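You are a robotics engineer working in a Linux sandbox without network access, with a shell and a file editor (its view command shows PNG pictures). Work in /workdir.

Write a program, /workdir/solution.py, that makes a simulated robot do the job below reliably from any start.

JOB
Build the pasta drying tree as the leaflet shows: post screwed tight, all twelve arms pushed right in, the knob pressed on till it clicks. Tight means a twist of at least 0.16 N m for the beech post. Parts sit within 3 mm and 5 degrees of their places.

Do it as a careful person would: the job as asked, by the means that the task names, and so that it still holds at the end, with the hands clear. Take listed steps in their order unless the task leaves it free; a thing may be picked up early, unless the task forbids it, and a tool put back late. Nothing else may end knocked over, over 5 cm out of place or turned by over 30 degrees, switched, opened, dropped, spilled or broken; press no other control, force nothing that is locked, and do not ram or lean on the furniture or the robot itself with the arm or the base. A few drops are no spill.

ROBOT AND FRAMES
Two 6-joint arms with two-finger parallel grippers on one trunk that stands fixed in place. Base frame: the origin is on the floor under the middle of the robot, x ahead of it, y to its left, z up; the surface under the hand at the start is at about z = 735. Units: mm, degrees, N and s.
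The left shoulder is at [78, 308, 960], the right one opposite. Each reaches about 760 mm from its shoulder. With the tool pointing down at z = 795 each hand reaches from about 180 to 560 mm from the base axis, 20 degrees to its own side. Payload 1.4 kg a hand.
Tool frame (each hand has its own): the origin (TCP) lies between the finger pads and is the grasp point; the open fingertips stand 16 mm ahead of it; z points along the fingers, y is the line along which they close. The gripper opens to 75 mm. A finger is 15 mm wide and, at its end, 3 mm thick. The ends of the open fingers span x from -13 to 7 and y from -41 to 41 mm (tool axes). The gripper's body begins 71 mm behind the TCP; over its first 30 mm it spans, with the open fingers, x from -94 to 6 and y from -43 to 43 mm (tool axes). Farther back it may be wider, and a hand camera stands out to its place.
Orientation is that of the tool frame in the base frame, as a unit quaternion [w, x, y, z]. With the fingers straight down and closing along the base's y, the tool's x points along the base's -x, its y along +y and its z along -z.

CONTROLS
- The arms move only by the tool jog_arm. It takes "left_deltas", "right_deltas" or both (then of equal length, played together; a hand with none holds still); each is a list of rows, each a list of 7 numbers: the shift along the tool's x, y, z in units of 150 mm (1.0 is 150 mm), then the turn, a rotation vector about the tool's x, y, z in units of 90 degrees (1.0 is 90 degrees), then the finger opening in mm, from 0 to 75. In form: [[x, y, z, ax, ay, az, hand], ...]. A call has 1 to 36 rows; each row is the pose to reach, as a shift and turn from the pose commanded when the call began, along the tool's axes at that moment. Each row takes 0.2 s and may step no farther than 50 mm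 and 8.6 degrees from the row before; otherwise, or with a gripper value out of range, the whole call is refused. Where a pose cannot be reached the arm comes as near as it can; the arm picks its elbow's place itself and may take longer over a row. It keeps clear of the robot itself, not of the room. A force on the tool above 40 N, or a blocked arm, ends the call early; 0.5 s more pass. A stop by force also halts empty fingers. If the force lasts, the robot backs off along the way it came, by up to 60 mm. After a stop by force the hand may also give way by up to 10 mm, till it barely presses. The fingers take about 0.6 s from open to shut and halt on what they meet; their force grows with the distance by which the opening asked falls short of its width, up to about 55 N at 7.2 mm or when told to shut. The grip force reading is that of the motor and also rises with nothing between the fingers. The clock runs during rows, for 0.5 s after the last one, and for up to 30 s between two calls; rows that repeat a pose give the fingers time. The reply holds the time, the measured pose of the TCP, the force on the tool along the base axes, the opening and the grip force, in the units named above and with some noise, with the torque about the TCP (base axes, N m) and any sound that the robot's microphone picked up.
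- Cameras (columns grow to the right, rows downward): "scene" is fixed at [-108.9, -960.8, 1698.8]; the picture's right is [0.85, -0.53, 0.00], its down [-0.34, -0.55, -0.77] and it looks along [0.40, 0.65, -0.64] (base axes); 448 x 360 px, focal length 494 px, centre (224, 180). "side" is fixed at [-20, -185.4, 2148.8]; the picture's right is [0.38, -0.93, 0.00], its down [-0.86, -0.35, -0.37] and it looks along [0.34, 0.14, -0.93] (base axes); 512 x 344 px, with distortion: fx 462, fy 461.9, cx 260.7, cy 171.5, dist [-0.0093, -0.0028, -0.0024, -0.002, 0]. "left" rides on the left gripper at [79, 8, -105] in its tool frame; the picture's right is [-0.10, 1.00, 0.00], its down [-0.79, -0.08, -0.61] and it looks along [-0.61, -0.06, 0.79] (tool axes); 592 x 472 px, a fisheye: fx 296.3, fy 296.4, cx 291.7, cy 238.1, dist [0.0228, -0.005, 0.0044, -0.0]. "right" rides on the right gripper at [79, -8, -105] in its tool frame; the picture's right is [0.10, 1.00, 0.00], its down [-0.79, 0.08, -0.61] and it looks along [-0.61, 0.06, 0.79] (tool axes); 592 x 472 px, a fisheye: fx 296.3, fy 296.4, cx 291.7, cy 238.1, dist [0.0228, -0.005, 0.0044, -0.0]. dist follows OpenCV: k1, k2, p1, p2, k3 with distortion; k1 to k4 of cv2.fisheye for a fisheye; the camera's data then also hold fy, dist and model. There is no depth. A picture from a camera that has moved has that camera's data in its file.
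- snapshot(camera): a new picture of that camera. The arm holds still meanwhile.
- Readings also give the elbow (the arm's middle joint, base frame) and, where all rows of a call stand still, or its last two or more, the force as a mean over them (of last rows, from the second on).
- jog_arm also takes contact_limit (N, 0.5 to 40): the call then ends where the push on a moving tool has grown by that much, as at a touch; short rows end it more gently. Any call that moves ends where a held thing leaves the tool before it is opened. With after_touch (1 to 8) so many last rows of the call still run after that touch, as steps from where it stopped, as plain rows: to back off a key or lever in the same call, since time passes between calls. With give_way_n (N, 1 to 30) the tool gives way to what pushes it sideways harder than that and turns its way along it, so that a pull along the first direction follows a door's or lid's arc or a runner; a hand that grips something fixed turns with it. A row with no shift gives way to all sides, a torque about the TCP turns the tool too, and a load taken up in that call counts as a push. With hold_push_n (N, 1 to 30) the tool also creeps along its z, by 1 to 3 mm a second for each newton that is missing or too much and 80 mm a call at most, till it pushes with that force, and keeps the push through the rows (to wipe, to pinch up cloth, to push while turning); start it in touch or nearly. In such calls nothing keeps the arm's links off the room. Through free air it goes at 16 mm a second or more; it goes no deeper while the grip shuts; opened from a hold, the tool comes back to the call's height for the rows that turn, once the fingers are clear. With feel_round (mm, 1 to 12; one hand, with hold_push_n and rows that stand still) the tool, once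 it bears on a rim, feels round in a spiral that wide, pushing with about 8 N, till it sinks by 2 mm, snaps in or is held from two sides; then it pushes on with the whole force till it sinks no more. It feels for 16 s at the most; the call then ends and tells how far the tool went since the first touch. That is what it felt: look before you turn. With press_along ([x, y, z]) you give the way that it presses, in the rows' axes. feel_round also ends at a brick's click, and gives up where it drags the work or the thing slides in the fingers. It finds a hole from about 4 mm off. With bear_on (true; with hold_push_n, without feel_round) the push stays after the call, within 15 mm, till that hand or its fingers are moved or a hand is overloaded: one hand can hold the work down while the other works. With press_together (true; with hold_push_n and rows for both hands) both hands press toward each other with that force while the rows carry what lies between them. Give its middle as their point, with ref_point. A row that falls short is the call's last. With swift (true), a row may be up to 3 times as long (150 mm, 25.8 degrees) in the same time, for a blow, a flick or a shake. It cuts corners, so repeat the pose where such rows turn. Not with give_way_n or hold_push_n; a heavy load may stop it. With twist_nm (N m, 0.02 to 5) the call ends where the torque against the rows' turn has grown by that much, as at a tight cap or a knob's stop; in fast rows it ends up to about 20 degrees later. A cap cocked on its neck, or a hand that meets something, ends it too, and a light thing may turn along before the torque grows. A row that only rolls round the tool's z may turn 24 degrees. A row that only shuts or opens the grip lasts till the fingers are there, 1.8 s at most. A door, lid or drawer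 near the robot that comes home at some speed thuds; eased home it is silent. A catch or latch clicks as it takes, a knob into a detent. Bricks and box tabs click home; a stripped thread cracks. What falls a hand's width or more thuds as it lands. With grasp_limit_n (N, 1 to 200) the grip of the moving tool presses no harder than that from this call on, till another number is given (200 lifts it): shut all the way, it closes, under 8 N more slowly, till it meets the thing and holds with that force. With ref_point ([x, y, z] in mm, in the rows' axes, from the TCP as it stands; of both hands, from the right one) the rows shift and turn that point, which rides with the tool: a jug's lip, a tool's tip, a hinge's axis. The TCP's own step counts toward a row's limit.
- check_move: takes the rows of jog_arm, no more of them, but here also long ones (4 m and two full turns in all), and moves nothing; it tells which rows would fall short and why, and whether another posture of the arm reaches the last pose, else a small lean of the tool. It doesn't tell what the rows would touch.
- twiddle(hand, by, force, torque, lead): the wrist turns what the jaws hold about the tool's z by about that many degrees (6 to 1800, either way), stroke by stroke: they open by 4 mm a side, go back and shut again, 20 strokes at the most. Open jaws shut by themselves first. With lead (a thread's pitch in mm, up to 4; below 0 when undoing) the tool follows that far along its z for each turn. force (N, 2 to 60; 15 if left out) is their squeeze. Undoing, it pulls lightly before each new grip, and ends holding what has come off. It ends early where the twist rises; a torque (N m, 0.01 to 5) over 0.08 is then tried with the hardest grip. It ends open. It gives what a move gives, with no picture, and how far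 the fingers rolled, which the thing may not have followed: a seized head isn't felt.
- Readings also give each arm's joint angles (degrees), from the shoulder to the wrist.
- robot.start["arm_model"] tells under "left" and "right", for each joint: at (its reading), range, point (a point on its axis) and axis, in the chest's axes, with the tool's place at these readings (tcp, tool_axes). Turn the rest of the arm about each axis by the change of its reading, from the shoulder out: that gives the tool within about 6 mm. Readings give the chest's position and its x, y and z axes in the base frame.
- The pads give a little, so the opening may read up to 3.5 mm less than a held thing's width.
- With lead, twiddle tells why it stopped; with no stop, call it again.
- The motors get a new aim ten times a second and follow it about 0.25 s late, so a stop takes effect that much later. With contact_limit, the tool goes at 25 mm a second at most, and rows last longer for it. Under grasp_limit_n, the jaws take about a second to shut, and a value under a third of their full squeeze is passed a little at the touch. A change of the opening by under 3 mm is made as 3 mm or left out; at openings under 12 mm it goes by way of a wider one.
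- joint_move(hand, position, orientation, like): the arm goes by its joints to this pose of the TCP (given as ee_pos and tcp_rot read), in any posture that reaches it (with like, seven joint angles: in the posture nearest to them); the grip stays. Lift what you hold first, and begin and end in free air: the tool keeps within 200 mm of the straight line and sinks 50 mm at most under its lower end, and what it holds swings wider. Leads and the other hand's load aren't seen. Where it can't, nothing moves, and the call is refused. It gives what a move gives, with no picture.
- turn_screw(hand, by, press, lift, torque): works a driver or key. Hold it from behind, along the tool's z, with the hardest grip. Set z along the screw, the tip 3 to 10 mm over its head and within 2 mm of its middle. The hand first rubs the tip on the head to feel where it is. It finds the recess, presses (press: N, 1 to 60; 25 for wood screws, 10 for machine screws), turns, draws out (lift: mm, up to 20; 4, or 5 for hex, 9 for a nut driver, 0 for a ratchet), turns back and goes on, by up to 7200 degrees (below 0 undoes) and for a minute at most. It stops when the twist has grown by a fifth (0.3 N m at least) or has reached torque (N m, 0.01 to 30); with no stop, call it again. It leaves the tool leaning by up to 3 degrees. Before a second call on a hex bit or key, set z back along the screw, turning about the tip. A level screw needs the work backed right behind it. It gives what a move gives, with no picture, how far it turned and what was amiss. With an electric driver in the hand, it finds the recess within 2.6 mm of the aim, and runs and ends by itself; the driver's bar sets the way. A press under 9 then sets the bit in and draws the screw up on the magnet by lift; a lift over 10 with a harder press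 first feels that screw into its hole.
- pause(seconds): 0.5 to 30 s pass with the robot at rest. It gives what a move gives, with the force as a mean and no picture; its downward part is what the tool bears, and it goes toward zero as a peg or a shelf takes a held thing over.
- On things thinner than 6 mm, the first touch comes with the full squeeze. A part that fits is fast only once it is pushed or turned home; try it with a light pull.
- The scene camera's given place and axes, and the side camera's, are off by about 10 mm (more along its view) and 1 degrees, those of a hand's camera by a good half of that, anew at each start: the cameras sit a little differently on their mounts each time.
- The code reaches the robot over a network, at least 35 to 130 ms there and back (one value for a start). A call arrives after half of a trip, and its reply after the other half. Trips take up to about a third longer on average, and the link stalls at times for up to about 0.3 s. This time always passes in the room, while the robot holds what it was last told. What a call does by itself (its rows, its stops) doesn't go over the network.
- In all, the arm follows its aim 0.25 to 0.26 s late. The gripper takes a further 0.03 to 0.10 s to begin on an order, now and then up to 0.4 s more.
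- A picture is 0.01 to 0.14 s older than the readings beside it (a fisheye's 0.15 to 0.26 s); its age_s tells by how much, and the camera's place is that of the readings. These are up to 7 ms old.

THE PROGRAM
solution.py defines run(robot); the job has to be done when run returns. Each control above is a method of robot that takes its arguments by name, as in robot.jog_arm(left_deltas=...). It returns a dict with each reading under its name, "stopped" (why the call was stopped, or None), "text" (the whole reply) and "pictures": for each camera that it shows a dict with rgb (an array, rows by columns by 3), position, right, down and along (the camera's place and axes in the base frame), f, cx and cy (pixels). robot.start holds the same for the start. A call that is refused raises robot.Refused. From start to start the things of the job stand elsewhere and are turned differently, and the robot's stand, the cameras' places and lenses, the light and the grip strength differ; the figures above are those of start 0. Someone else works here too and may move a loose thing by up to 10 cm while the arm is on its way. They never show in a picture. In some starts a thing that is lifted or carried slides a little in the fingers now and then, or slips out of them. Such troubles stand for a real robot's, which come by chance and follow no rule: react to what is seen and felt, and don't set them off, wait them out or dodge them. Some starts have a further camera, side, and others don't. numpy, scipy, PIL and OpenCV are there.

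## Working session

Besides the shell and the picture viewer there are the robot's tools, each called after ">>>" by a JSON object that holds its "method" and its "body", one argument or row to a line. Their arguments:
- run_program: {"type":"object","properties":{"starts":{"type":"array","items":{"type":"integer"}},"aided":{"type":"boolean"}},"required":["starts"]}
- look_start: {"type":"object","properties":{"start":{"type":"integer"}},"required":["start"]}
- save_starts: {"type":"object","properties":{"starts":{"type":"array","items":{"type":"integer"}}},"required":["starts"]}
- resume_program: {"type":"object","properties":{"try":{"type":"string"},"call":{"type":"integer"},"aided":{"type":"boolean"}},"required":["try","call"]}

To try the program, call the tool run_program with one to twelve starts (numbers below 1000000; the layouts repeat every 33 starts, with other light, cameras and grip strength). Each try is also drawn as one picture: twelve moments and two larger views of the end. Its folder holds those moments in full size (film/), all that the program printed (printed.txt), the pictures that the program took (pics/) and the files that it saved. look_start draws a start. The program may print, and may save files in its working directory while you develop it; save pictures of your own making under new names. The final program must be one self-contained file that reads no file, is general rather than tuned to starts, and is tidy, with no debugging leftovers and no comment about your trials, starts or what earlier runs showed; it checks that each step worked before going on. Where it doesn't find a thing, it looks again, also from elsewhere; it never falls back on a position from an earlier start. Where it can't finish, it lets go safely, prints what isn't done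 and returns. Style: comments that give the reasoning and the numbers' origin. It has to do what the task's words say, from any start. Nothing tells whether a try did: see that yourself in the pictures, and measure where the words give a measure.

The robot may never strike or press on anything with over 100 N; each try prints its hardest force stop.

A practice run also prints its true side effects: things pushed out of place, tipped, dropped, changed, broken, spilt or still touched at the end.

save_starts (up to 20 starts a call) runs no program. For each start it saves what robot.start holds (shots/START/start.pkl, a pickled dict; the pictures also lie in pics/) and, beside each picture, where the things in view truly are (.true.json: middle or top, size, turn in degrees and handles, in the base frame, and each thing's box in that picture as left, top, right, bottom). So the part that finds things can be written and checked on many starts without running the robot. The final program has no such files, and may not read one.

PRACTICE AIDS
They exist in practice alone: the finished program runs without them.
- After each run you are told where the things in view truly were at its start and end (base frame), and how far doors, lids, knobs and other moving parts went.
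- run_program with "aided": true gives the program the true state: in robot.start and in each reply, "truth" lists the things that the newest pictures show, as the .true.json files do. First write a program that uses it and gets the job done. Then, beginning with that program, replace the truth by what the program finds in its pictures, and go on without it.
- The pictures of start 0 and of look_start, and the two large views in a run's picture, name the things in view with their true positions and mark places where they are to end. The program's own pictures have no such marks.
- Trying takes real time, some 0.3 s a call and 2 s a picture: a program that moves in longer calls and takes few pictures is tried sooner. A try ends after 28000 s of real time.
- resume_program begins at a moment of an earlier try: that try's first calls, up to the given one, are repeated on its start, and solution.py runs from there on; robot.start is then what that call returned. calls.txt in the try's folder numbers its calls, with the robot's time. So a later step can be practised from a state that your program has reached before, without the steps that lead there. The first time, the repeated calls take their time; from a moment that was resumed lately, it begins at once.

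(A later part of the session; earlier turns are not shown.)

```bash
cd /workdir && cat > t_meet.py <<'E'
import json,numpy as np
src=open('solution.py').read().split('# ---- development wrapper')[0]; exec(src)
def T(r,h):
    w,x,y,z=r[h+'_tcp_rot']; return frame(Rotation.from_quat([x,y,z,w]).as_matrix(),r[h+'_ee_pos'])
def balls(s,q,w):
    f=FINGER_BALLS+[0,w/2,0,0]; hand=np.vstack([f,f*[1,-1,1,1],BODY_BALLS,SIGHT_BALLS]); tool,p,_=chain(s,q)
    L=[p[3]+t*(p[k]-p[3]) for k,t in ((4,.5),(2,0),(2,.25),(2,.5),(2,.75),(2,1))]+[p[2]+t*(p[1]-p[2]) for t in (.33,.66,1)]
    return np.vstack([carry(tool,hand[:,:3]),L]),np.r_[hand[:,3],48,48,40,40,40,50,50,50,50],['f']*26+['b%d'%i for i in range(len(BODY_BALLS))]+['s']*2+['link','knuckle','fa1','fa2','fa3','elbow','ua1','ua2','sh']
for run,ns in (('013_start6',(33,34,36,37,41)),('013_start3',(130,132))):
    for l in open(f'runs/{run}/calls.jsonl'):
        d=json.loads(l); r=d['r']
        if d['n'] in ns and 'left_ee_pos' in r:
            (a,ra,na),(b,rb,nb)=[balls(s,joints_for(s,T(r,h)),r[h+'_gripper_width']) for h,s in (('left',1),('right',-1))]
            D=norm(a[:,None]-b)-ra[:,None]-rb; o=np.argsort(D,None)[:3]
            print(run,d['n'],r['left_ee_pos'],r['right_ee_pos'],[(na[i],nb[j],round(D[i,j])) for i,j in zip(*np.unravel_index(o,D.shape))])
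E
python3 t_meet.py; grep -n "def \|WARN" harness.py | head -40; cat h1.py hh.sh
```

```text
013_start6 33 [283.7, -223.2, 774.9] [282.9, -319.7, 1051.3] [('knuckle', 'f', 56), ('knuckle', 'f', 56), ('link', 'f', 57)]
013_start6 34 [284.0, -221.5, 795.2] [282.9, -319.7, 1051.3] [('link', 'f', 47), ('link', 'f', 49), ('link', 'f', 49)]
013_start6 36 [283.5, -219.3, 795.7] [282.9, -319.7, 1051.3] [('link', 'f', 48), ('link', 'f', 50), ('link', 'f', 50)]
013_start6 37 [283.2, -218.9, 795.2] [282.8, -319.7, 1051.3] [('link', 'f', 48), ('link', 'f', 50), ('link', 'f', 50)]
013_start6 41 [282.1, -218.1, 796.1] [282.8, -319.7, 1051.3] [('link', 'f', 48), ('link', 'f', 50), ('link', 'f', 50)]
013_start3 130 [484.8, -6.5, 840.5] [445.3, -92.1, 873.7] [('f', 'f', 2), ('f', 'f', 4), ('f', 'f', 7)]
013_start3 132 [485.1, -7.2, 840.5] [445.3, -92.1, 873.7] [('f', 'f', 1), ('f', 'f', 4), ('f', 'f', 7)]
5:def from_truth(g,s):
25:def state(g,s,fresh=False):
35:def perfect(g,job):
38:    def play(self,moves,**o):
44:            if lee<0: g['dbg']('WARN leeway',lee,arm.name,where(),Q[g['leeway'](Q).argmin()].round())
45:            if own<-3: g['dbg']('WARN body',own,arm.name,where())
49:    def picture(self,arm): self.pics+=1; return type('V',(),dict(arm=arm,q=arm.q))
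51:    def take2(self,picks,*a,**k):
52:        def squeeze(o,**k):
56:    def find_holes(self,v): self.tree.holes=list(g['HOLES']); return True
def dry(job):
    job.assemble()
#!/bin/bash
# hh.sh exp starts...
cd /workdir; e=$1; shift; a=(); b=(); i=0
for s in "$@"; do if ((i++%2)); then b+=($s); else a+=($s); fi; done
export OMP_NUM_THREADS=1 OPENBLAS_NUM_THREADS=1
python3 harness.py exp=$e ${a[@]} > /tmp/h1.txt 2>&1 & python3 harness.py exp=$e ${b[@]} > /tmp/h2.txt 2>&1; wait; cat /tmp/h1.txt /tmp/h2.txt
```

```bash
cd /workdir && for s in 0 9 11 14; do echo "== $s"; grep -E "\] (lined|touch|felt|force (0|8|10|22|20)|relaxed|tip|level done|NOT)" runs/013_start$s/dbg.txt | sed -E 's/array//g; s/[()]//g; s/ +/ /g; s/\[ /[/g; s/ \]/]/g; s/ ,/,/g; s/([0-9]\.[0-9])[0-9]/\1/g' | awk '/lined|tip left.*$/ && !/force/ {if ($2=="lined") printf "\n"} {$1=""; if ($2!="tip") printf "%s;", $0}' | sed -E 's/\[\[/[/g; s/\]\]/]/g; s/, /,/g' | cut -c1-420; echo; done
```

```text
== 0

 lined [0.0,-1.0,3.1],[-1.4,0.4,3.2]; touch [-0.9,0.4,-1.2],[-1.0,-0.9,-2.2]; felt [-8.3,-1.3,-12.7],[-9.7,0.2,-13.7]; force 0 [-4.5,0.5,-18.7],[-3.9,-0.1,-18.4]; force 8 [-4.8,0.5,-19.9],[-4.8,-0.2,-19.5]; force 22 [-6.7,0.5,-22.0],[-6.7,-0.3,-22.1]; relaxed [-3.5,1.3,-19.3],[-3.1,-0.7,-19.0]; level done [352.2 -0.2 759.] 14.0;
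 lined [0.0,0.1,4.1],[-0.1,0.0,3.9]; touch [-1.6,0.6,-1.9],[-1.8,0.1,-2.7]; felt [-10.5,0.4,-13.6],[-10.2,-0.6,-15.4]; force 0 [-2.4,1.9,-15.8],[-5.1,-0.6,-19.4]; force 8 [-3.0,2.0,-17.1],[-5.7,-0.9,-20.7]; force 22 [-5.8,1.1,-19.2],[-7.1,-1.1,-23.7]; relaxed [-0.2,2.8,-16.2],[-3.5,-1.2,-20.6]; level done [366.6 -2.0 758.1] 13.2;
 lined [1.0,-0.6,5.0],[-0.6,1.3,3.4]; touch [-2.4,-2.3,-1.0],[0.2,1.7,1.8]; felt [0.1,-2.6,-1.9],[-7.9,0.4,-13.7]; force 0 [9.7,-1.6,-2.9],[-1.0,0.6,-15.3]; force 10 [8.5,-2.3,-4.5],[-2.1,0.5,-17.3]; force 20 [6.9,-2.5,-6.2],[-3.3,0.1,-19.2]; relaxed [10.6,-1.1,-3.2],[-1.0,0.4,-16.2]; level done [374.8 -4.3 757.4] 14.8;

== 9

 lined [0.3,-0.9,3.3],[-0.0,0.6,4.6]; touch [-0.2,1.3,-3.3],[1.6,-1.1,-3.1]; felt [-7.6,-0.6,-11.9],[-6.9,-0.9,-13.9]; force 0 [-3.2,1.4,-17.6],[-2.0,-0.8,-17.0]; force 8 [-4.2,0.8,-18.8],[-2.3,-0.9,-19.1]; force 22 [-7.,0.5,-21.6],[-2.5,-1.6,-22.7]; relaxed [-1.6,1.9,-17.9],[-0.2,-0.9,-18.4]; level done [424.2 -60.6 758.5] 13.5;
 lined [-1.3,-1.1,2.9],[1.5,-0.8,4.7]; touch [-1.3,-1.0,-1.4],[14.1,-1.8,9.4]; felt [-4.0,-2.1,-5.9],[3.6,1.4,-2.7]; force 0 [4.8,-1.7,-6.5],[11.3,1.9,-4.2]; force 8 [4.5,-1.5,-8.1],[11.4,1.6,-6.3]; force 22 [1.7,-2.0,-10.7],[10.1,0.6,-9.7]; relaxed [6.1,-0.6,-7.0],[13.2,1.8,-5.4];
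 lined [-0.,1.5,3.8],[-0.8,0.7,4.3]; touch [0.2,-2.8,-0.7],[2.1,-0.7,-2.6]; felt [-0.5,-3.4,-2.6],[-7.4,0.5,-13.5]; force 0 [8.4,-2.5,-3.3],[-0.3,0.8,-15.1]; force 10 [7.6,-2.9,-5.1],[-0.6,0.2,-17.1]; force 20 [5.5,-3.0,-6.9],[-1.9,-0.5,-20.2]; relaxed [11.1,-1.1,-4.0],[0.4,0.8,-16.3]; level done [427.7 -59.8 757.4] 15.4;
 lined [6.1,2.8,9.5],[0.1,-0.2,5.3]; touch [9.1,2.6,11.5],[8.1,-1.6,3.1]; felt [12.1,2.5,9.0],[5.2,-1.0,2.6]; force 0 [22.2,4.3,8.5],[12.0,-1.9,0.6]; force 10 [20.8,3.7,6.8],[11.9,-2.5,-1.5]; NOT IN; force 20 [18.8,3.0,4.8],[10.6,-2.9,-3.9]; relaxed [23.3,4.9,8.3],[12.7,-2.1,-0.2];

== 11

 lined [0.5,-0.8,3.3],[-0.5,0.1,3.3]; touch [-0.8,-1.1,-2.1],[-0.7,-1.2,-3.5]; felt [-10.2,-1.9,-17.0],[-8.6,-0.9,-13.6]; force 0 [-3.8,-0.7,-18.5],[-2.4,-0.7,-17.8]; force 8 [-4.3,-0.7,-19.8],[-2.8,-0.8,-19.9]; force 22 [-6.4,-0.6,-22.2],[-4.2,-1.8,-23.1]; relaxed [-2.5,-0.1,-18.4],[-2.,-0.8,-19.0]; level done [398.9 28.7 758.7] 14.4;
 lined [0.1,-0.2,2.9],[-1.2,-0.1,4.8]; touch [-1.9,-0.7,-2.5],[1.1,-2.5,-3.1]; felt [-1.3,-1.2,-3.8],[-8.0,-2.2,-12.1]; force 0 [8.6,-0.1,-4.1],[0.4,-2.0,-15.0]; force 8 [8.2,0.3,-5.5],[0.1,-2.6,-17.8]; force 22 [5.9,-0.6,-8.5],[-2.5,-3.8,-21.6]; relaxed [11.0,0.4,-4.4],[-1.2,-2.5,-17.3]; level done [388.2 35.6 758.4] 19.8;

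== 14

 lined [0.3,-1.4,3.7],[-0.3,-1.1,3.6]; touch [-0.3,0.8,-1.9],[-1.8,-1.2,-4.2]; felt [-11.1,-1.0,-14.8],[-9.3,-1.5,-13.5]; force 0 [-4.6,-0.0,-18.3],[-2.3,-1.8,-16.4]; force 8 [-5.6,-0.0,-19.4],[-2.8,-2.0,-18.1]; force 22 [-7.2,0.2,-21.7],[-3.7,-2.5,-21.4]; relaxed [-2.7,0.9,-18.9],[-1.1,-2.1,-17.0]; level done [400.9 39.3 758.5] 14.1;
 lined [-0.1,-1.4,3.8],[-0.4,-0.9,3.3]; touch [-2.4,-1.1,-0.4],[-2.3,-1.6,-4.6]; felt [0.1,1.8,-3.7],[-8.3,-2.6,-12.0]; force 0 [9.3,3.1,-4.8],[0.2,-3.4,-13.5]; force 8 [9.0,2.7,-5.9],[-0.9,-3.0,-15.4]; force 22 [6.5,2.4,-8.8],[-1.3,-3.5,-18.2]; relaxed [9.9,3.8,-5.4],[1.0,-3.7,-14.3]; level done [395. 27.4 758.4] 13.7;
```

```bash
cd /workdir && cat > e6.py <<'E'
def experiment(self):
    dowels = {arm: self.held(arm)[0] for arm in self.arms}
    tips = lambda tag: dbg(tag, [self.tip(arm, dowels[arm]) for arm in self.arms])
    spy = lambda: self.robot.snapshot(camera="scene")
    self.bear(self.seats(1), [0, 0, 2, 3, 3]); tips("touch")
    self.play(self.feel(self.seats(2), 4, 4)); tips("felt"); spy()
    last = 0
    for force in (0, 10, 20, 28, 35, 41, 47, 53, 59):
        self.bear(self.seats(HOLE_DEPTH), [(last + force) / 2, force, force, force]); tips(f"force {force}"); spy()
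        last = force
        if self.reply['stopped']: last = 0; break
    self.bear(self.seats(HOLE_DEPTH), list(np.linspace(last, 0, 10)) + [0]); tips("relaxed"); spy()
    for pull in (-2, -4, -7):
        self.bear(self.seats(HOLE_DEPTH), [pull] * 3); tips(f"pull {pull}"); spy()
        if max(self.tip(arm, dowels[arm])[2] for arm in self.arms) > -11: break
    self.bear(self.seats(HOLE_DEPTH), [0, 5, 10, 10, 10, 5, 0]); tips("again"); spy()
    self.loosen(self.tree, flat(3, 2))
    self.sight(self.arms)
    self.turn_tree()
    knob, tree = self.knob, self.tree
    top = carry(tree.pose, POST_H * Z)
    targets = frame(spin(2, AROUND), top + (SPIGOT_H + 20) * Z)
    plan = self.plan(knob, knob_grasps(AROUND, (25, 32, 39, 46)), targets, np.zeros(len(targets)))
    self.take({plan[0]: (knob, plan[1])})
    self.lift([plan[0]])
    arm = knob.holder
    self.rest(self.other(arm))
    tools = targets @ inv(knob.pose)
    score = self.ease(arm, tools, [], knob.width + SPARE, (0, HOVER)) + leeway(arm.rough_reading_for(tools))
    self.travel({arm: arm.reading_for(tools[score.argmax()])})
    seat = self.centre_over(arm, tree, POST_H + SPIGOT_H)
    checkpoint(self, "knobover")
    helper = self.other(arm)
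    def spy2(tag):
        dbg(tag, place(inv(tree.pose) @ knob.world())); spy()
    spy2("over")
    self.play(self.feel({arm: (shifted(seat, -2 * Z), -Z)}, 4, 3.5)); spy2("felt")
    home = {arm: (shifted(seat, -SPIGOT_H * Z), -Z)}
    last = 0
    for force in (0, 5, 10, 16, 22, 28, 35, 42):
        self.bear(home, [(last + force) / 2, force, force, force]); spy2(f"force {force}")
        last = force
        if self.reply['stopped']: last = 0; break
        if 'heard' in self.reply: break
    self.bear(home, list(np.linspace(last, 0, 6)) + [0]); spy2("relaxed")
    self.bear(home, [-2, -4, -4, -4]); spy2("pull")
    self.bear(home, [0, 4, 0, 0]); spy2("again")
    self.let_go(arm, [1, 1, 3, 1, 1, 1])
    self.withdraw(arm)
    self.look(helper, tree, knob)
    dbg("knob on", place(inv(tree.pose) @ knob.world())); spy()
E
python3 build.py exp=e6.py ck='runs/013_start0/ck_106_lined0.bin'; sed -n 104,108p runs/013_start0/calls.txt | cut -c1-120
```

```text
runs/013_start0/ck_106_lined0.bin 106
104 235.2 s snapshot
105 236.7 s jog_arm
106 237.7 s jog_arm
107 237.9 s snapshot
108 239.5 s jog_arm
```

>>> {"method": "resume_program", "body": {
  "try": "013_start0",
  "call": 106,
  "aided": true
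}}

```text
start 0: the program ran to its end; ended at 322 s after 76 calls; force stops 0; side effects: none; picture: runs/014_start0/film.png
truly, at the start (base frame, mm): marble foot middle [317.0, -64.0, 752.0], turned 160.0 degrees; dowel arm middle [607.0, 360.0, 757.0], turned -27.0 degrees; dowel arm middle [590.0, 326.0, 757.0], turned -27.0 degrees; dowel arm middle [573.0, 292.0, 757.0], turned -27.0 degrees; dowel arm middle [556.0, 258.0, 757.0], turned -27.0 degrees; dowel arm middle [539.0, 224.0, 757.0], turned -27.0 degrees; dowel arm middle [522.0, 190.0, 757.0], turned -27.0 degrees; dowel arm middle [458.0, -308.0, 757.0], turned -3.0 degrees; dowel arm middle [456.0, -346.0, 757.0], turned -3.0 degrees; dowel arm middle [455.0, -384.0, 757.0], turned -3.0 degrees; dowel arm middle [453.0, -422.0, 757.0], turned -3.0 degrees; dowel arm middle [451.0, -460.0, 757.0], turned -3.0 degrees; dowel arm middle [449.0, -498.0, 757.0], turned -3.0 degrees; beech post middle [346.0, 97.0, 766.0], turned -48.0 degrees; red top knob middle [336.0, -198.0, 751.0], turned -110.0 degrees; arm holder middle [454.0, -403.0, 746.0], turned -93.0 degrees
truly, at the end (base frame, mm): marble foot middle [336.0, 13.0, 752.0], turned 42.0 degrees; dowel arm middle [607.0, 360.0, 757.0], turned -27.0 degrees; dowel arm middle [590.0, 326.0, 757.0], turned -27.0 degrees; dowel arm middle [573.0, 292.0, 757.0], turned -27.0 degrees; dowel arm middle [556.0, 258.0, 757.0], turned -27.0 degrees; dowel arm middle [539.0, 224.0, 757.0], turned -27.0 degrees; dowel arm middle [361.0, 88.0, 856.0], turned -108.0 degrees; dowel arm middle [312.0, -63.0, 856.0], turned 72.0 degrees; dowel arm middle [456.0, -345.0, 757.0], turned -3.0 degrees; dowel arm middle [455.0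, -383.0, 757.0], turned -3.0 degrees; dowel arm middle [453.0, -421.0, 757.0], turned -3.0 degrees; dowel arm middle [451.0, -459.0, 757.0], turned -3.0 degrees; dowel arm middle [449.0, -497.0, 757.0], turned -3.0 degrees; beech post middle [336.0, 13.0, 884.0], turned 74.0 degrees; red top knob middle [336.0, 13.0, 1022.0], turned 105.0 degrees; post holder middle [280.0, 121.0, 746.0], turned -84.0 degrees
```

```bash
cd /workdir; W=190 ./lg.sh 014_start0 106 200 "  see|viewpoint|play" | sed -E 's/marbl//; s/dowel/d/g; s/beech/p/; s/red t/k/' | head -70
```

```text
[107] touch [([-1.02, 0.41, -0.87]), ([-1.61, -0.61, -1.73])]
[108] felt [([-8.7 , -0.84, -14.05]), ([-9.14, 0.7 , -13.43])]
[109] TRUTH [336,5,752,63,0] d[332,86,862,-87,2] d[344,-77,861,96,2] p[336,5,884,95,0] k[315,242,757,91,0]
[110] force 0 [([-3.84, 0.55, -18.29]), ([-3.63, -0.12, -17.92])]
[111] TRUTH [336,5,752,63,0] d[331,84,862,-86,2] d[344,-74,861,95,2] p[336,5,884,95,0] k[315,242,757,91,0]
[112] force 10 [([-4.36, 0.97, -20.01]), ([-4.65, -0.32, -19.8])]
[113] TRUTH [336,5,752,63,0] d[331,84,861,-86,2] d[343,-74,861,95,2] p[336,5,884,95,0] k[315,242,757,91,0]
[114] force 20 [([-5.55, 0.52, -21.19]), ([-5.67, -0.85, -21.42])]
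[116] force 28 [([-6.97, 0.47, -22.6]), ([-7.05, -0.55, -22.93])]
[117] TRUTH [336,5,752,63,0] d[331,84,862,-86,2] d[343,-74,861,95,2] p[336,5,884,95,0] k[315,242,757,91,0]
[118] force 35 [([-7.91, 0.88, -23.93]), ([-7.31, -0.4 , -24.15])]
[120] force 41 [([-8.9 , 0.5 , -24.76]), ([-8.64, -0.69, -25.22])]
[121] TRUTH [336,5,753,63,0] d[331,84,862,-87,3] d[343,-74,861,95,2] p[336,5,884,95,0] k[315,242,757,91,0]
[122] force 47 [([2.59, 2.77, -11.16]), ([4.36, -1.87, -11.67])]
[123] TRUTH [335,7,752,63,0] d[328,91,861,-86,2] d[342,-81,859,95,1] p[335,7,884,95,0] k[315,242,757,91,0]
[124] relaxed [([0.23, 3.04, -17.54]), ([-1.48, -2.18, -21.42])]
[125] TRUTH [335,7,752,63,0] d[329,86,859,-86,1] d[342,-72,858,95,1] p[335,7,884,95,0] k[315,242,757,91,0]
[126] pull -2 [([0.63, 2.86, -17.36]), ([-1.08, -1.86, -21.17])]
[127] TRUTH [335,7,752,63,0] d[329,85,859,-86,1] d[342,-72,858,95,1] p[335,7,884,95,0] k[315,242,757,91,0]
[128] pull -4 [([0.84, 3.24, -17.15]), ([-0.97, -1.95, -20.71])]
[129] TRUTH [335,7,752,63,0] d[329,85,858,-86,1] d[342,-72,858,95,1] p[335,7,884,95,0] k[315,242,757,91,0]
[130] pull -7 [([1.54, 2.84, -16.62]), ([-0.27, -1.03, -18.78])]
[131] TRUTH [335,7,752,63,0] d[329,85,858,-86,1] d[341,-73,858,95,1] p[335,7,884,95,0] k[315,242,757,91,0]
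[132] again [([-0.77, 1.73, -17.42]), ([-2.92, -0.9 , -20.54])]
[133] TRUTH [335,7,753,63,0] d[328,85,859,-85,1] d[342,-72,859,95,0] p[335,7,884,95,0] k[315,242,757,91,0]
[134] tip left [-1.45 0.18 -15.84]
[135] tip right [-1.51 -0.3 -17.15]
[138] TRUTH [343,5,752,42,0] d[368,81,856,-108,3] d[320,-70,856,72,2] p[343,5,884,74,0] k[315,242,757,91,0]
[139] level done [345.19 5.23 759.03] 12.61
[139] plan knob 88.0 ('left', ([345.08, 5.35, 1029.03]), ([0.31, -0.56, -0.77]), ([0.44, -0.44, -0.78]))
[147] TRUTH [343,5,752,42,0] d[368,81,856,-108,3] d[320,-70,856,72,2] p[343,5,884,74,0] k[311,246,801,91,0]
[149] TRUTH [343,5,752,42,0] d[368,81,856,-108,3] d[320,-70,856,72,2] p[343,5,884,74,0] k[342,2,1067,105,4]
[151] knob off [1.04 4.51 -24.09 5.33 1.78 -0.02]
[154] TRUTH [343,5,752,42,0] d[368,81,856,-108,3] d[320,-70,856,72,2] p[343,5,884,74,0] k[345,5,1045,105,2]
[154] knob off [-0.26 0.37 -9.1 -0.07 -0.14 -0.]
[156] TRUTH [343,5,752,42,0] d[368,81,856,-108,3] d[320,-70,856,72,2] p[343,5,884,74,0] k[344,7,1033,105,2]
[156] knob off [1.09 -1.49 2.79 -1. -0.65 -0.]
[158] TRUTH [343,5,752,42,0] d[368,81,856,-108,3] d[320,-70,856,72,2] p[343,5,884,74,0] k[344,6,1035,105,2]
[158] knob off [-0.2 -0.8 1.46 -0.51 0.36 0.]
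[158] CHECKPOINT knobover
[158] over [0.82 0.05 253.54]
[160] felt [-0.01 1.22 244.23]
[161] TRUTH [343,5,752,42,0] d[367,81,856,-108,3] d[320,-70,856,72,2] p[343,5,884,74,0] k[343,5,1026,105,2]
[162] force 0 [-2.96 -0.19 252.88]
[163] TRUTH [343,5,752,42,0] d[367,81,856,-108,3] d[320,-70,856,72,2] p[343,5,884,74,0] k[343,4,1034,104,3]
[164] force 5 [-1.3 2.48 248.21]
[165] TRUTH [343,5,752,42,0] d[367,81,856,-108,3] d[320,-70,856,72,2] p[343,5,884,74,0] k[342,7,1029,104,2]
[166] force 10 [-0.79 2.56 243.52]
[167] TRUTH [343,5,752,42,0] d[367,81,856,-108,3] d[319,-70,856,72,2] p[343,5,884,74,0] k[343,7,1025,105,2]
[168] force 16 [-0.51 3.17 240.08]
[169] TRUTH [343,5,752,42,0] d[367,81,856,-108,3] d[319,-70,856,72,2] p[343,5,884,74,0] k[343,6,1023,105,2]
[170] force 22 [-0.07 4.28 237.84]
[171] TRUTH [343,5,752,42,0] d[367,81,856,-108,3] d[319,-70,856,72,2] p[343,5,884,74,0] k[343,6,1022,105,2]
[172] force 28 [0.43 3.87 235.35]
[173] TRUTH [343,5,752,42,0] d[367,81,856,-108,3] d[319,-70,856,72,2] p[343,5,884,74,0] k[343,6,1022,104,0]
[174] relaxed [1.37 5.68 242.45]
[175] TRUTH [340,9,753,42,0] d[364,85,856,-108,3] d[316,-66,857,72,2] p[340,10,884,74,0] k[340,10,1022,105,0]
[176] pull [3.19 7. 243.28]
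[177] TRUTH [338,11,753,42,0] d[362,87,856,-108,3] d[314,-64,857,72,2] p[338,12,884,74,0] k[338,12,1022,105,0]
[178] again [3.85 9.32 241.76]
[179] TRUTH [336,13,752,42,0] d[360,89,856,-108,3] d[312,-63,856,72,2] p[336,13,884,74,0] k[336,13,1022,105,0]
[181] TRUTH [336,13,752,42,0] d[361,88,856,-108,3] d[312,-63,856,72,2] p[336,13,884,74,0] k[336,13,1022,105,0]
[181] knob on [5.16 8.22 240.02]
```

```bash
cd /workdir && W=175 ./lg.sh 014_start0 108 130 "  see|viewpoint|TRUTH" | grep play | sed -E 's/^(\[[0-9]+\]) play/\1/; s/t=[0-9.]+ //' | head -24; grep -c heard runs/014_start0/calls.jsonl
```

```text
[108] l rows=22 at [331.6 120. 868.] lag [1.5 -3.3 2.9 -1.2 -0.4 -0.2] F [2.3 -0.9 -2.5] w 10.8 
[108] r rows=22 at [349.9 -107.8 866.8] lag [0.6 2.5 1.7 0.6 0.1 0.3] F [1.7 1.3 -2.3] w 10.8 
[110] l rows=4 at [329.5 115.5 867.2] lag [-0.3 0.2 -3. 0.4 0.2 0.5] F [-2.3 3.9 2.4] w 10.8 
[110] r rows=4 at [347.4 -103.5 865.7] lag [-0.1 0.1 -2.3 -0.8 0.1 -0.1] F [-2.2 -4. 2.8] w 10.8 
[112] l rows=4 at [329.4 113.7 867.2] lag [7.6 -19.6 8.2 -5.1 -1.8 -1.8] F [-1.3 10. 1.2] w 10.8 
[112] r rows=4 at [347.4 -101.6 866.9] lag [2.2 19.4 6.1 5.3 -0.8 1.6] F [-2. -10.3 0.7] w 10.8 
[114] l rows=4 at [330.3 112.6 868.2] lag [13. -39.3 20.5 -10.8 -3.9 -4.2] F [-4.1 17.4 -0.8] w 10.8 
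[114] r rows=4 at [346.9 -100. 867.2] lag [3.8 38.1 17.1 10.8 -1.1 3.7] F [1.6 -17.7 0.6] w 10.8 
[116] l rows=4 at [330.8 111.3 869.5] lag [16.4 -53.7 31.2 -15.3 -5.5 -6.4] F [-4.3 21.3 -3.3] w 10.8 
[116] r rows=4 at [347.3 -98.5 868.4] lag [3.3 51.9 26.2 15.4 -1.6 5.5] F [0.3 -23.6 -1.7] w 10.8 
[118] l rows=4 at [330.9 109.9 870.] lag [18.7 -65.6 42. -19. -6.8 -8.4] F [-0.6 24.2 -5.1] w 10.8 
[118] r rows=4 at [347.3 -97.3 868.4] lag [2.5 63.4 35.9 19.2 -1.8 7.4] F [0. -27.5 -1.] w 10.8 
[120] l rows=4 at [331.7 109.2 870.7] lag [19.3 -75.5 51.5 -22.1 -7.8 -10.2] F [-5. 27.8 -8.6] w 10.8 
[120] r rows=4 at [347.1 -96.2 869.4] lag [1.5 72.6 43.7 22.5 -2.1 9.] F [1.6 -29.8 -2.] w 10.8 
[122] l rows=4 at [326.6 121.9 867.] lag [-0.3 -0.3 -0.1 0. 0. -0.1] F [2. 1.8 -1.6] w 10.8 stopped in row 4 (right hand): the arm was blocked; the commanded pose
[122] r rows=4 at [345.7 -109.5 864.6] lag [-0.3 0.3 -0.1 -0. -0. 0.1] F [1.3 -1.5 -2.6] w 10.8 stopped in row 4 (right hand): the arm was blocked; the commanded 
[124] l rows=11 at [327.1 116. 863.9] lag [2.1 -0.3 0.3 0.1 -0.5 0.5] F [1.6 3.1 -1.] w 10.8 
[124] r rows=11 at [345.5 -100.1 863.3] lag [1.8 -3.2 0.1 -0.8 -0.5 -0.3] F [-0.4 -2.1 -2.8] w 10.8 
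[126] l rows=3 at [326.6 116.1 863.6] lag [0.8 4. -1.3 1.3 -0.3 0.6] F [-0.4 3.7 0.9] w 10.8 
[126] r rows=3 at [345.3 -100.4 863.] lag [1.4 -7.3 -1.3 -2. -0.4 -0.4] F [-0.7 -2.3 -3.3] w 10.8 
[128] l rows=3 at [326.4 116.3 863.2] lag [-0.7 8.2 -2.9 2.5 0.1 1.] F [2.3 2.1 -0.1] w 10.8 
[128] r rows=3 at [345.1 -100.9 862.9] lag [1. -11.1 -2.8 -3.2 -0.3 -0.6] F [3. 0. -2.1] w 10.8 
[130] l rows=3 at [326.5 116.9 862.6] lag [-3.6 14.3 -4.9 4.3 0.7 1.5] F [1. 1.3 2.] w 10.8 
[130] r rows=3 at [345.7 -102.8 862.3] lag [-0.6 -15.8 -4.5 -4.9 -0.1 -0.8] F [1.8 1.2 0.7] w 10.8 
1
```

```bash
cd /workdir && ls v | grep -vE '^r[0-9]+\.png' | head -60 | tr '\n' ' '; echo; head -30 rect.py; W=175 ./lg.sh 014_start0 158 181 "  see|viewpoint|TRUTH" | grep play | sed -E 's/^(\[[0-9]+\]) play/\1/; s/t=[0-9.]+ //' | head -14
```

```text
a.png a.txt b.png b.txt c.png c1.png c10.png c14.png c15.png c22.png c28.png c29.png c3.png c32.png c5.png c8.png c9.png dbg1.txt dbg10.txt dbg14.txt dbg15.txt dbg22.txt dbg28.txt dbg29.txt dbg3.txt dbg32.txt dbg5.txt dbg8.txt dbg9.txt f_002_left.png f_003_right.png f_005_left.png f_007_right.png f_009_left.png f_010_right.png f_013_left.png f_014_right.png f_016_left.png f_017_right.png f_019_left.png f_020_right.png f_022_left.png f_023_right.png f_026_left.png f_027_right.png f_029_left.png f_030_right.png f_033_left.png f_034_right.png f_036_left.png f_037_right.png f_040_left.png f_041_right.png f_043_left.png f_044_right.png f_046_left.png f_047_right.png f_049_left.png f_050_right.png f_053_left.png 
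from geo import *
def view(path,uv,fov,n,up=None):
    im,c=load(path); z=c.ray(np.array(uv,float)); d=np.array([0,0,-1.]) if up is None else up
    x=np.cross(d,z); x/=np.linalg.norm(x); y=np.cross(z,x)
    g=(np.arange(n)-n/2)/(n/2)*np.tan(np.radians(fov/2)); X,Y=np.meshgrid(g,g)
    m=c.proj(c.p+100*(z+X[...,None]*x+Y[...,None]*y)).astype(np.float32)
    return cv2.remap(im,m[...,0],m[...,1],cv2.INTER_CUBIC)
if __name__=='__main__':
    a=[view('runs/004_start0/pics/006_right',[300,245],22,600),view('runs/004_start0/pics/003_right',[298,250],22,600),view('runs/004_start0/pics/003_right',[60,220],20,600),
    view('runs/004_start0/pics/003_right',[50,318],20,600),view('runs/004_start0/pics/010_right',[60,365],20,600),view('runs/004_start17/pics/003_right',[45,95],22,600)]
    Image.fromarray(np.vstack([np.hstack(a[:3]),np.hstack(a[3:])])).save('v/a.png')
[160] l rows=24 at [339.8 9.3 1035.8] lag [-2.2 5.2 -15.3 5. 1.9 1.3] F [1.2 -2.6 0.6] w 30.6 
[162] l rows=4 at [339.7 8.6 1044.] lag [1.2 0.6 -12.4 3.9 1. 1.1] F [0.7 -0.5 0.1] w 30.6 
[164] l rows=4 at [338.1 10.6 1039.4] lag [-3.1 4.6 -17.1 5.2 2.1 1.2] F [1.5 -2.4 2.4] w 30.6 
[166] l rows=4 at [338.2 11. 1034.8] lag [-9.2 10.4 -21.3 6.7 3.9 1.2] F [3.4 -3.5 2.5] w 30.6 
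[168] l rows=4 at [337.9 11.1 1031.4] lag [-16.3 18. -27.8 8.5 5.9 1.1] F [2.8 -3.1 6.4] w 30.6 
[170] l rows=4 at [337.1 11.7 1029.2] lag [-23.3 25.3 -34.9 10.5 7.8 1.2] F [1.5 -2. 13.] w 30.6 
[172] l rows=4 at [337.6 11.9 1026.8] lag [-31.7 33.3 -40.9 12.5 10.1 1.6] F [0.6 -2.5 16.8] w 30.6 [('heard', 'snap')]
[174] l rows=7 at [336.3 13.3 1033.9] lag [4.6 -4.1 -2.3 1.7 -0.5 1.4] F [-0.2 -0.5 -10.3] w 30.6 
[176] l rows=4 at [335.7 15.4 1034.7] lag [9.6 -10.8 4.5 0.1 -2.3 1.3] F [1.6 -1.6 -11.8] w 30.4 
[178] l rows=4 at [333.9 16.5 1033.3] lag [6.9 -7.3 -1.7 1.4 -1.2 1.5] F [-0.3 -1.2 -8.] w 30.4 
[180] l rows=9 at [307.8 48.7 1088.7] lag [2.2 -2.5 -9.1 4.4 1.5 1.2] F [0.2 -1.3 -0.5] w 48.3 
```

```bash
cd /workdir && W=150 ./lg.sh 014_start0 132 158 "  see|viewpoint|TRUTH" | grep play | sed -E 's/^(\[[0-9]+\]) play/\1/; s/t=[0-9.]+ //' | head -24; python3 - <<'E'
import json
for l in open('/workdir/runs/014_start0/calls.jsonl'):
    d=json.loads(l)
    if d['n'] in (120,122): print(d['r']['left_wrist_torque'],d['r']['right_wrist_torque'],d['r']['stopped'], d['r']['left_joint angles'])
E
```

```text
[132] l rows=7 at [327.1 116.1 864.8] lag [2. -0.4 -0.5 0.2 -0.8 -0.2] F [1. 5.5 1.7] w 10.8 
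[132] r rows=7 at [346. -101. 864.5] lag [1.3 -2.4 -1.1 -1. -0.6 0.1] F [-3.3 -1.2 -3.8] w 10.8 
[136] l rows=12 at [377.9 109.4 867.7] lag [1.8 0.9 -2.5 -0.4 -0.2 1.] F [-4.3 4. -2.2] w 10.8 
[136] r rows=12 at [313.6 -98. 863.5] lag [2.5 -3.5 -0.3 -1.7 -1.3 0.4] F [0.9 -3.4 -2.2] w 10.8 
[137] l rows=9 at [394.1 129.5 921.6] lag [-5.5 10.4 -3.4 4. 0.8 1.] F [-0.7 -0.6 -0.7] w 28.8 
[137] r rows=9 at [306.4 -121.1 915.5] lag [-1.5 -10.8 -3.2 -4.7 0. -0.7] F [-1.1 -0.6 -1.6] w 28.8 
[140] r rows=9 at [286.3 -319.4 1039.7] lag [-5.4 -0.7 13.3 -5. 0.5 -1.4] F [-0.7 1.2 -1.3] w 28.8 
[141] l rows=8 at [306.6 260.5 803.8] lag [-9.7 18.2 8.7 3.9 0.7 1.4] F [1.9 0.9 -1.2] w 49.9 
[143] l rows=10 at [323.6 223.6 762.8] lag [-8.6 22.6 3.4 4.6 1.1 1.4] F [0. -0.1 1.3] w 49.9 
[144] l rows=8 at [313.2 245.7 764.8] lag [-9.8 22.4 5.7 4.6 1.1 1.] F [0.8 0.2 -1.4] w 49.9 
[145] l rows=2 at [312.7 246.3 764.5] lag [-9.3 21.8 6. 4.5 1.1 1.] F [-0.5 -0.9 1.3] w 30.4 {'grasp_limit_n': 200} 
[146] l rows=6 at [309.3 250.8 809.1] lag [-8.7 17.2 6.2 4.3 0.9 1.] F [0.1 -0.8 -3.1] w 30.4 
[148] l rows=12 at [338.2 9.3 1076.3] lag [2. 0.8 -14.6 4.3 1.2 1.4] F [-0.6 0.8 -1.3] w 30.6 
[150] r rows=8 at [300.2 -78.5 1094.1] lag [-0.3 5.3 -6.8 -4.5 -0.5 -0.4] F [-0.2 -0.8 0.2] w 74.5 
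[152] l rows=6 at [340.9 8.8 1055.8] lag [0.9 1.8 -16.1 5.1 1. 1.1] F [-0.7 0.8 0.] w 30.6 
[153] r rows=12 at [244. -25.4 1071.5] lag [1.1 3.3 -9.7 -4.4 -0.1 -1.2] F [0.1 1.2 1.1] w 74.5 
[155] l rows=4 at [340. 10.1 1043.9] lag [1.5 1.1 -13.2 4.3 0.3 1.] F [2.1 -2.1 2.1] w 30.6 
[157] l rows=3 at [340.9 9.8 1045.1] lag [1.5 0.3 -11.9 3.9 0.6 1.] F [1.1 -1. 0.5] w 30.6 
[0.23, -0.14, 0.0] [-0.22, -0.04, -0.01] None [27.4, 7.3, 0.0, 124.7, 28.4, 60.3, -59.8]
[0.37, 0.0, 0.01] [-0.41, -0.06, -0.02] stopped in row 4 (right hand): the arm was blocked; the commanded pose is now the measured one [27.5, 7.4, 0.0, 124.4, 31.7, 63.7, -59.7]
```

```bash
cd /workdir && python3 rect.py && python3 -c "
from PIL import Image
Image.open('v/a.png').resize((1350,900)).save('v/a.png')"
```

```text
(no output)
```

View /workdir/v/a.png

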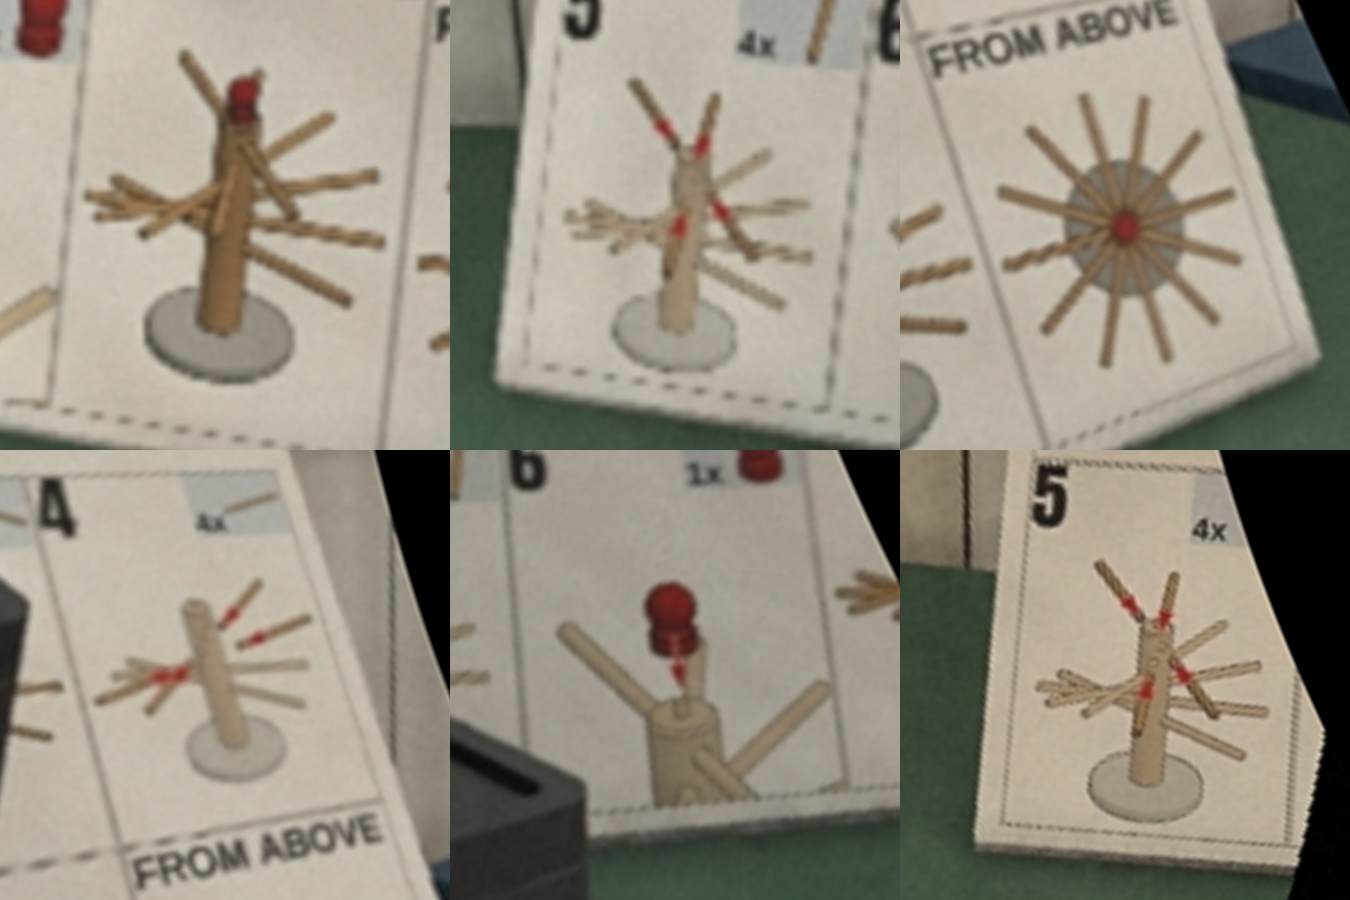

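```bash
cd /workdir && ls runs/004_start0/pics/*right.png | head -12 | tr '\n' ' '; python3 mont.py v/a.png 3 0.8 runs/004_start0/pics/00{3,6}_right.png runs/004_start0/pics/010_right.png; sed -n 1,25p geo.py
```

```text
runs/004_start0/pics/000_right.png runs/004_start0/pics/003_right.png runs/004_start0/pics/006_right.png runs/004_start0/pics/010_right.png runs/004_start0/pics/013_right.png runs/004_start0/pics/017_right.png runs/004_start0/pics/027_right.png runs/004_start0/pics/032_right.png import numpy as np, json, cv2
from PIL import Image
class Cam:
    def __init__(s,d):
        s.p=np.array(d['position'],float); s.R=np.array([d['right'],d['down'],d['along']],float).T
        s.fx=d['f']; s.fy=d.get('fy',d['f']); s.cx=d['cx']; s.cy=d['cy']; s.model=d.get('model'); s.k=np.array(d.get('dist',[0]*5),float)
    def proj(s,P):
        Q=(np.asarray(P,float)-s.p)@s.R
        if s.model=='fisheye':
            r=np.hypot(Q[...,0],Q[...,1])+1e-9; t=np.arctan2(r,Q[...,2]); k=s.k
            d=t*(1+k[0]*t**2+k[1]*t**4+k[2]*t**6+k[3]*t**8)/r
            x,y=Q[...,0]*d,Q[...,1]*d
        else:
            x,y=Q[...,0]/Q[...,2],Q[...,1]/Q[...,2]
        return np.stack([s.cx+s.fx*x,s.cy+s.fy*y],-1)
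    def ray(s,uv):
        uv=np.asarray(uv,float); x=(uv[...,0]-s.cx)/s.fx; y=(uv[...,1]-s.cy)/s.fy
        if s.model=='fisheye':
            d=np.hypot(x,y)+1e-9; t=d.copy(); k=s.k
            for i in range(8): t=d/(1+k[0]*t**2+k[1]*t**4+k[2]*t**6+k[3]*t**8)
            v=np.stack([x/d*np.sin(t),y/d*np.sin(t),np.cos(t)],-1)
        else:
            v=np.stack([x,y,np.ones_like(x)],-1); v/=np.linalg.norm(v,axis=-1,keepdims=True)
        return v@s.R.T
    def onz(s,uv,z):
```

View /workdir/v/a.png

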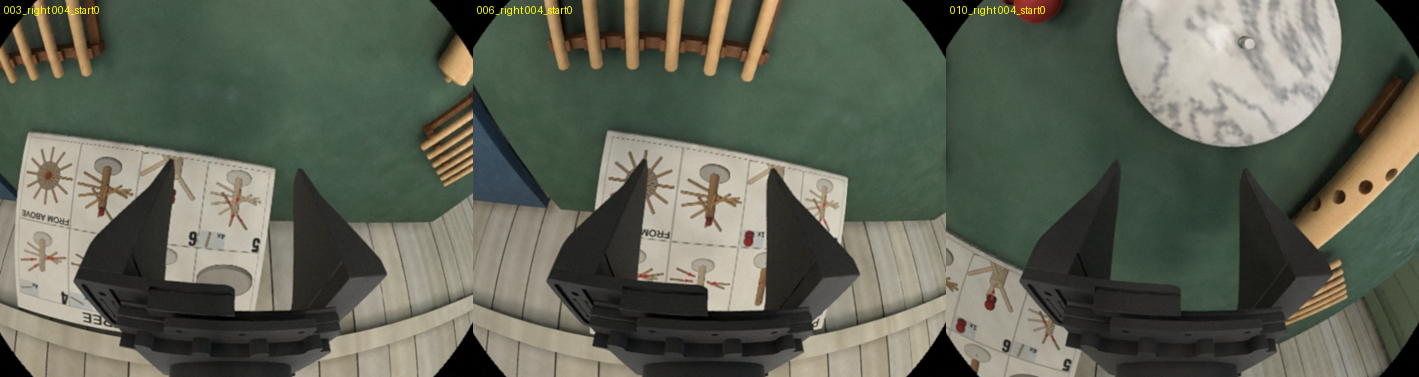

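```bash
cd /workdir && cat > t_leaf.py <<'E'
from rect import *
from scipy.optimize import least_squares
from scipy.ndimage import gaussian_filter
n=300
im=view('runs/004_start0/pics/003_right',[60,220],20,n).astype(float)
v,u=np.mgrid[:n,:n].astype(float)
S=lambda d,w:1/(1+np.exp(np.clip(d/w,-30,30)))
def layers(p):
    cx,cy,a,b,c,d,e,f,L,r,sig=p[:11]
    w=1+e*(u-cx)/1000+f*(v-cy)/1000; x=(a*(u-cx)+b*(v-cy))/w; y=(c*(u-cx)+d*(v-cy))/w
    R=np.hypot(x,y); ang=np.arctan2(y,x); k=np.round(ang/(np.pi/6))*np.pi/6
    al,ac=R*np.cos(ang-k),abs(R*np.sin(ang-k))
    bars=np.maximum(S(ac-r,.6)*S(al-L,.6),S(R-22,.6)); disc=S(R-75,.6)*(1-bars); red=S(R-16,.6)
    return [gaussian_filter(m,sig) for m in (np.ones_like(R),bars*(1-red),disc,red)],R
def res(p,mask):
    Ls,R=layers(p); A=np.stack([l[mask] for l in Ls],1); col=np.linalg.lstsq(A,im[mask],rcond=None)[0]
    return (A@col-im[mask]).ravel()
c=np.array([1127-900,227])*n/450
tx=(np.array([1242,262])-[1000,191])/2*n/450; ty=(np.array([1105,366])-[1143,97])/2*n/450
M=np.linalg.inv(np.array([tx,ty]).T)*152
p=np.r_[c,M.ravel(),0,0,152,6,2]
for it in range(2):
    mask=layers(p)[1]<166
    o=least_squares(res,p,args=(mask,),x_scale=[1,1,.01,.01,.01,.01,.1,.1,1,.3,.3],diff_step=None); p=o.x
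    print(p.round(2),'rms',np.sqrt(np.mean(o.fun**2)).round(2),'depth',round(172-p[8],2))
E
python3 t_leaf.py
```

```text
[150.11 151.76   1.81   0.27  -0.46   1.62  -0.69   0.26 152.75   6.87
   1.88] rms 5.14 depth 19.25
[150.11 151.76   1.81   0.27  -0.46   1.62  -0.69   0.26 152.74   6.86
   1.88] rms 5.22 depth 19.26
```

```bash
cd /workdir && cat >> t_lag.py <<'E'
E_,P_=[],[]
for run,last in (('013_start0',106),('013_start11',140),('013_start14',30),('013_start9',39),('013_start6',33),('013_start3',26)):
    told={}
    for l in open(f'runs/{run}/calls.jsonl'):
        d=json.loads(l); r=d['r']
        if d['n']>last: break
        for h,s in (('left',1),('right',-1)):
            if d['name']=='start': told[h]=T(r,h)
            if d['name']=='jog_arm' and h+'_deltas' in d['kw']:
                rows=np.array(d['kw'][h+'_deltas']); row=rows[-1]; told[h]=told[h]@frame(rot(row[3:6]*90),row[:3]*150)
                if len(rows)>5 and (rows[-1]==rows[-2]).all() and norm(row[:3])*150>55:
                    w=r[h+'_gripper_width']; lag=joints_for(s,told[h])-joints_for(s,T(r,h))
                    (P_ if 42<w<44 else E_ if w>9 else []).append(lag)
for n,a in (('empty',E_),('post',P_)):
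    a=np.array(a); print(n,len(a),'mean',a.mean(0),'p90',np.percentile(abs(a),90,axis=0),'max',abs(a).max(0))
E
python3 t_lag.py | tail -2
```

```text
empty 129 mean [-0.01  0.05 -0.06 -0.04 -0.05 -0.03] p90 [0.31 0.48 0.61 0.7  0.44 0.56] max [0.55 0.8  1.32 1.56 0.63 0.88]
post 9 mean [ 0.05 -0.09 -0.13 -1.29  0.07  0.11] p90 [0.27 0.36 0.56 2.71 1.32 0.53] max [0.31 0.52 0.69 2.98 1.45 0.55]
```

```bash
cd /workdir && for s in 9 11 14 0; do echo "== $s"; awk '/CHECKPOINT mounted/{f=1} /CHECKPOINT level0/{f=0} f' runs/013_start$s/dbg.txt | grep -E "TRUTH|facing|twist|grasp_limit" | python3 -c "
import sys,re
o=[]
for l in sys.stdin:
    if 'TRUTH' in l:
        f=[int(x) for x in re.search(r'marbl\[(.*?)\]',l)[1].split(',')]; p=[int(x) for x in re.search(r'beech\[(.*?)\]',l)[1].split(',')]; o.append(f'\n foot {f[3]} rel {(p[3]-f[3])%360} z{p[2]}')
    elif 'facing' in l: o.append(' '+' '.join(l.split()[1:]))
    elif 'twist' in l: o.append(' tw'+l.split()[-1][:-1] if l.split()[-1]!=']' else ' tw'+l.split()[-2])
    else: o.append(' lag'+re.sub(' +',' ',re.search(r'lag (\[.*?\])',l)[1]))
print('\n'.join(''.join(o).split('\n')[-9:]))"; done
```

```text
== 9
 foot 6 rel 114 z884 lag[ 1.7 0.6 0.8 0.7 -1.5 -0.5] tw0.31
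 foot -19 rel 107 z884 lag[-6.6 3. 0.9 0.6 0.2 -2.5] tw0.16
 foot -69 rel 106 z884 facing -52.89 110 lag[-6.9 -0.2 2.8 -0.1 -0.1 -2.5] tw0.06
 foot -118 rel 107 z884 facing 80.95 65.95 lag[-7.7 -9.3 4.2 -1.1 -1.3 -4.8] tw0.6
 foot -139 rel 107 z884 facing 57.32 42.32 lag[-0.4 -6.8 3.6 -0.6 -1.7 -3.7] tw0.57
 foot -153 rel 107 z884 facing 43.04 28.04 lag[ 2.1 -6.1 3.1 -0.3 -1.7 -3.1] tw0.61
 foot -163 rel 107 z884 facing 32.38 17.38 lag[ 3.2 -2.9 1.6 0.2 -1.3 -2.5] tw0.62
 foot -170 rel 107 z884 facing 25.73 10.73 lag[ 3.9 0.1 1.1 0.4 -1.8 -1.6] tw0.34
 foot -172 rel 107 z884 facing 23.83 8.83
== 11
 foot -140 rel 255 z886 lag[ 1.5 -1.1 -0.9 -0.2 -0.4 -0.5] tw0.04
 foot -141 rel 146 z885 lag[ 1.1 -3.7 0.3 -0.4 -0.8 -1.4] tw0.42
 foot -146 rel 51 z884 lag[ 0.3 -1.4 1. -0.1 -0.6 -0.8] tw0.16
 foot -179 rel 50 z884 facing -39.23 110 lag[ 0.6 -0.5 1.6 -0.1 -0.4 -0.7] tw0.31
 foot 140 rel 51 z884 facing -78.6 86.4 lag[ 2.6 -5.7 2. 0.1 -0.5 -2.3] tw0.29
 foot 111 rel 51 z884 facing 72.48 57.48 lag[ 6.8 -6.4 1.8 0. -0.3 -3.1] tw0.21
 foot 83 rel 51 z884 facing 44.34 29.34 lag[ 6.3 -1.5 0.8 -0.3 0.1 -2.4] tw0.47
 foot 71 rel 51 z884 facing 32.39 17.39 lag[ 5.1 -0.8 1.4 -0.5 -0.1 -2.1] tw0.51
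 foot 64 rel 51 z884 facing 24.91 9.91
== 14
 foot 33 rel 219 z888 lag[ 0.3 1.7 -1.3 0. -0.2 0.1] tw0.07
 foot 32 rel 109 z887 lag[ 0.5 0.9 0.6 -0.2 -0. -0.1] tw0.06
 foot 32 rel 358 z886 lag[ 2.7 3.3 -1. 0.2 -0.2 0.5] tw0.05
 foot 29 rel 250 z885 lag[ 0.4 1.3 0.1 -0.1 -0.5 -0.3] tw0.4
 foot 23 rel 156 z884 lag[-8.2 0.1 -1.1 -0.7 1.3 -1.7] tw0.32
 foot -34 rel 156 z884 facing 32.3 17.3 lag[ 0.2 -0.6 0. -0.3 0.4 -0.2] tw0.29
 foot -39 rel 156 z884 facing 27.68 12.68 lag[-0.2 -1. -1. 0.6 0.6 -1.4] tw0.58
 foot -45 rel 156 z884 facing 34.7 19.7 lag[ 0.6 -1.4 0.1 0.3 0.3 -1.3] tw0.43
 foot -51 rel 156 z884 facing 14.46 -0.54
== 0
 foot 148 rel 74 z890 lag[ 3.8 1.3 0.3 0. -0.2 -0.1] tw0.06
 foot 143 rel 327 z890 lag[ 4.8 1.7 -0.4 0. -0.2 0.4] tw-0.01
 foot 139 rel 220 z889 lag[ 4.4 1.2 -0. 0.3 0.1 0.8] tw0.04
 foot 134 rel 114 z888 lag[ 4.4 0.3 1.6 -0.4 0.1 0.5] tw0.01
 foot 130 rel 8 z887 lag[ 6.6 0.1 0.7 0.3 -0.3 1. ] tw0.06
 foot 122 rel 264 z886 lag[ 5.9 1.1 1.1 0.2 -0.3 0.7] tw0.07
 foot 117 rel 158 z885 lag[ 5.5 0.3 0.6 -0. -0.4 0.9] tw-0.05
 foot 109 rel 53 z884 lag[-4.9 -0. 0.9 -0.8 0.8 -1.5] tw0.29
 foot 63 rel 32 z884 facing 4.1 -10.9
```

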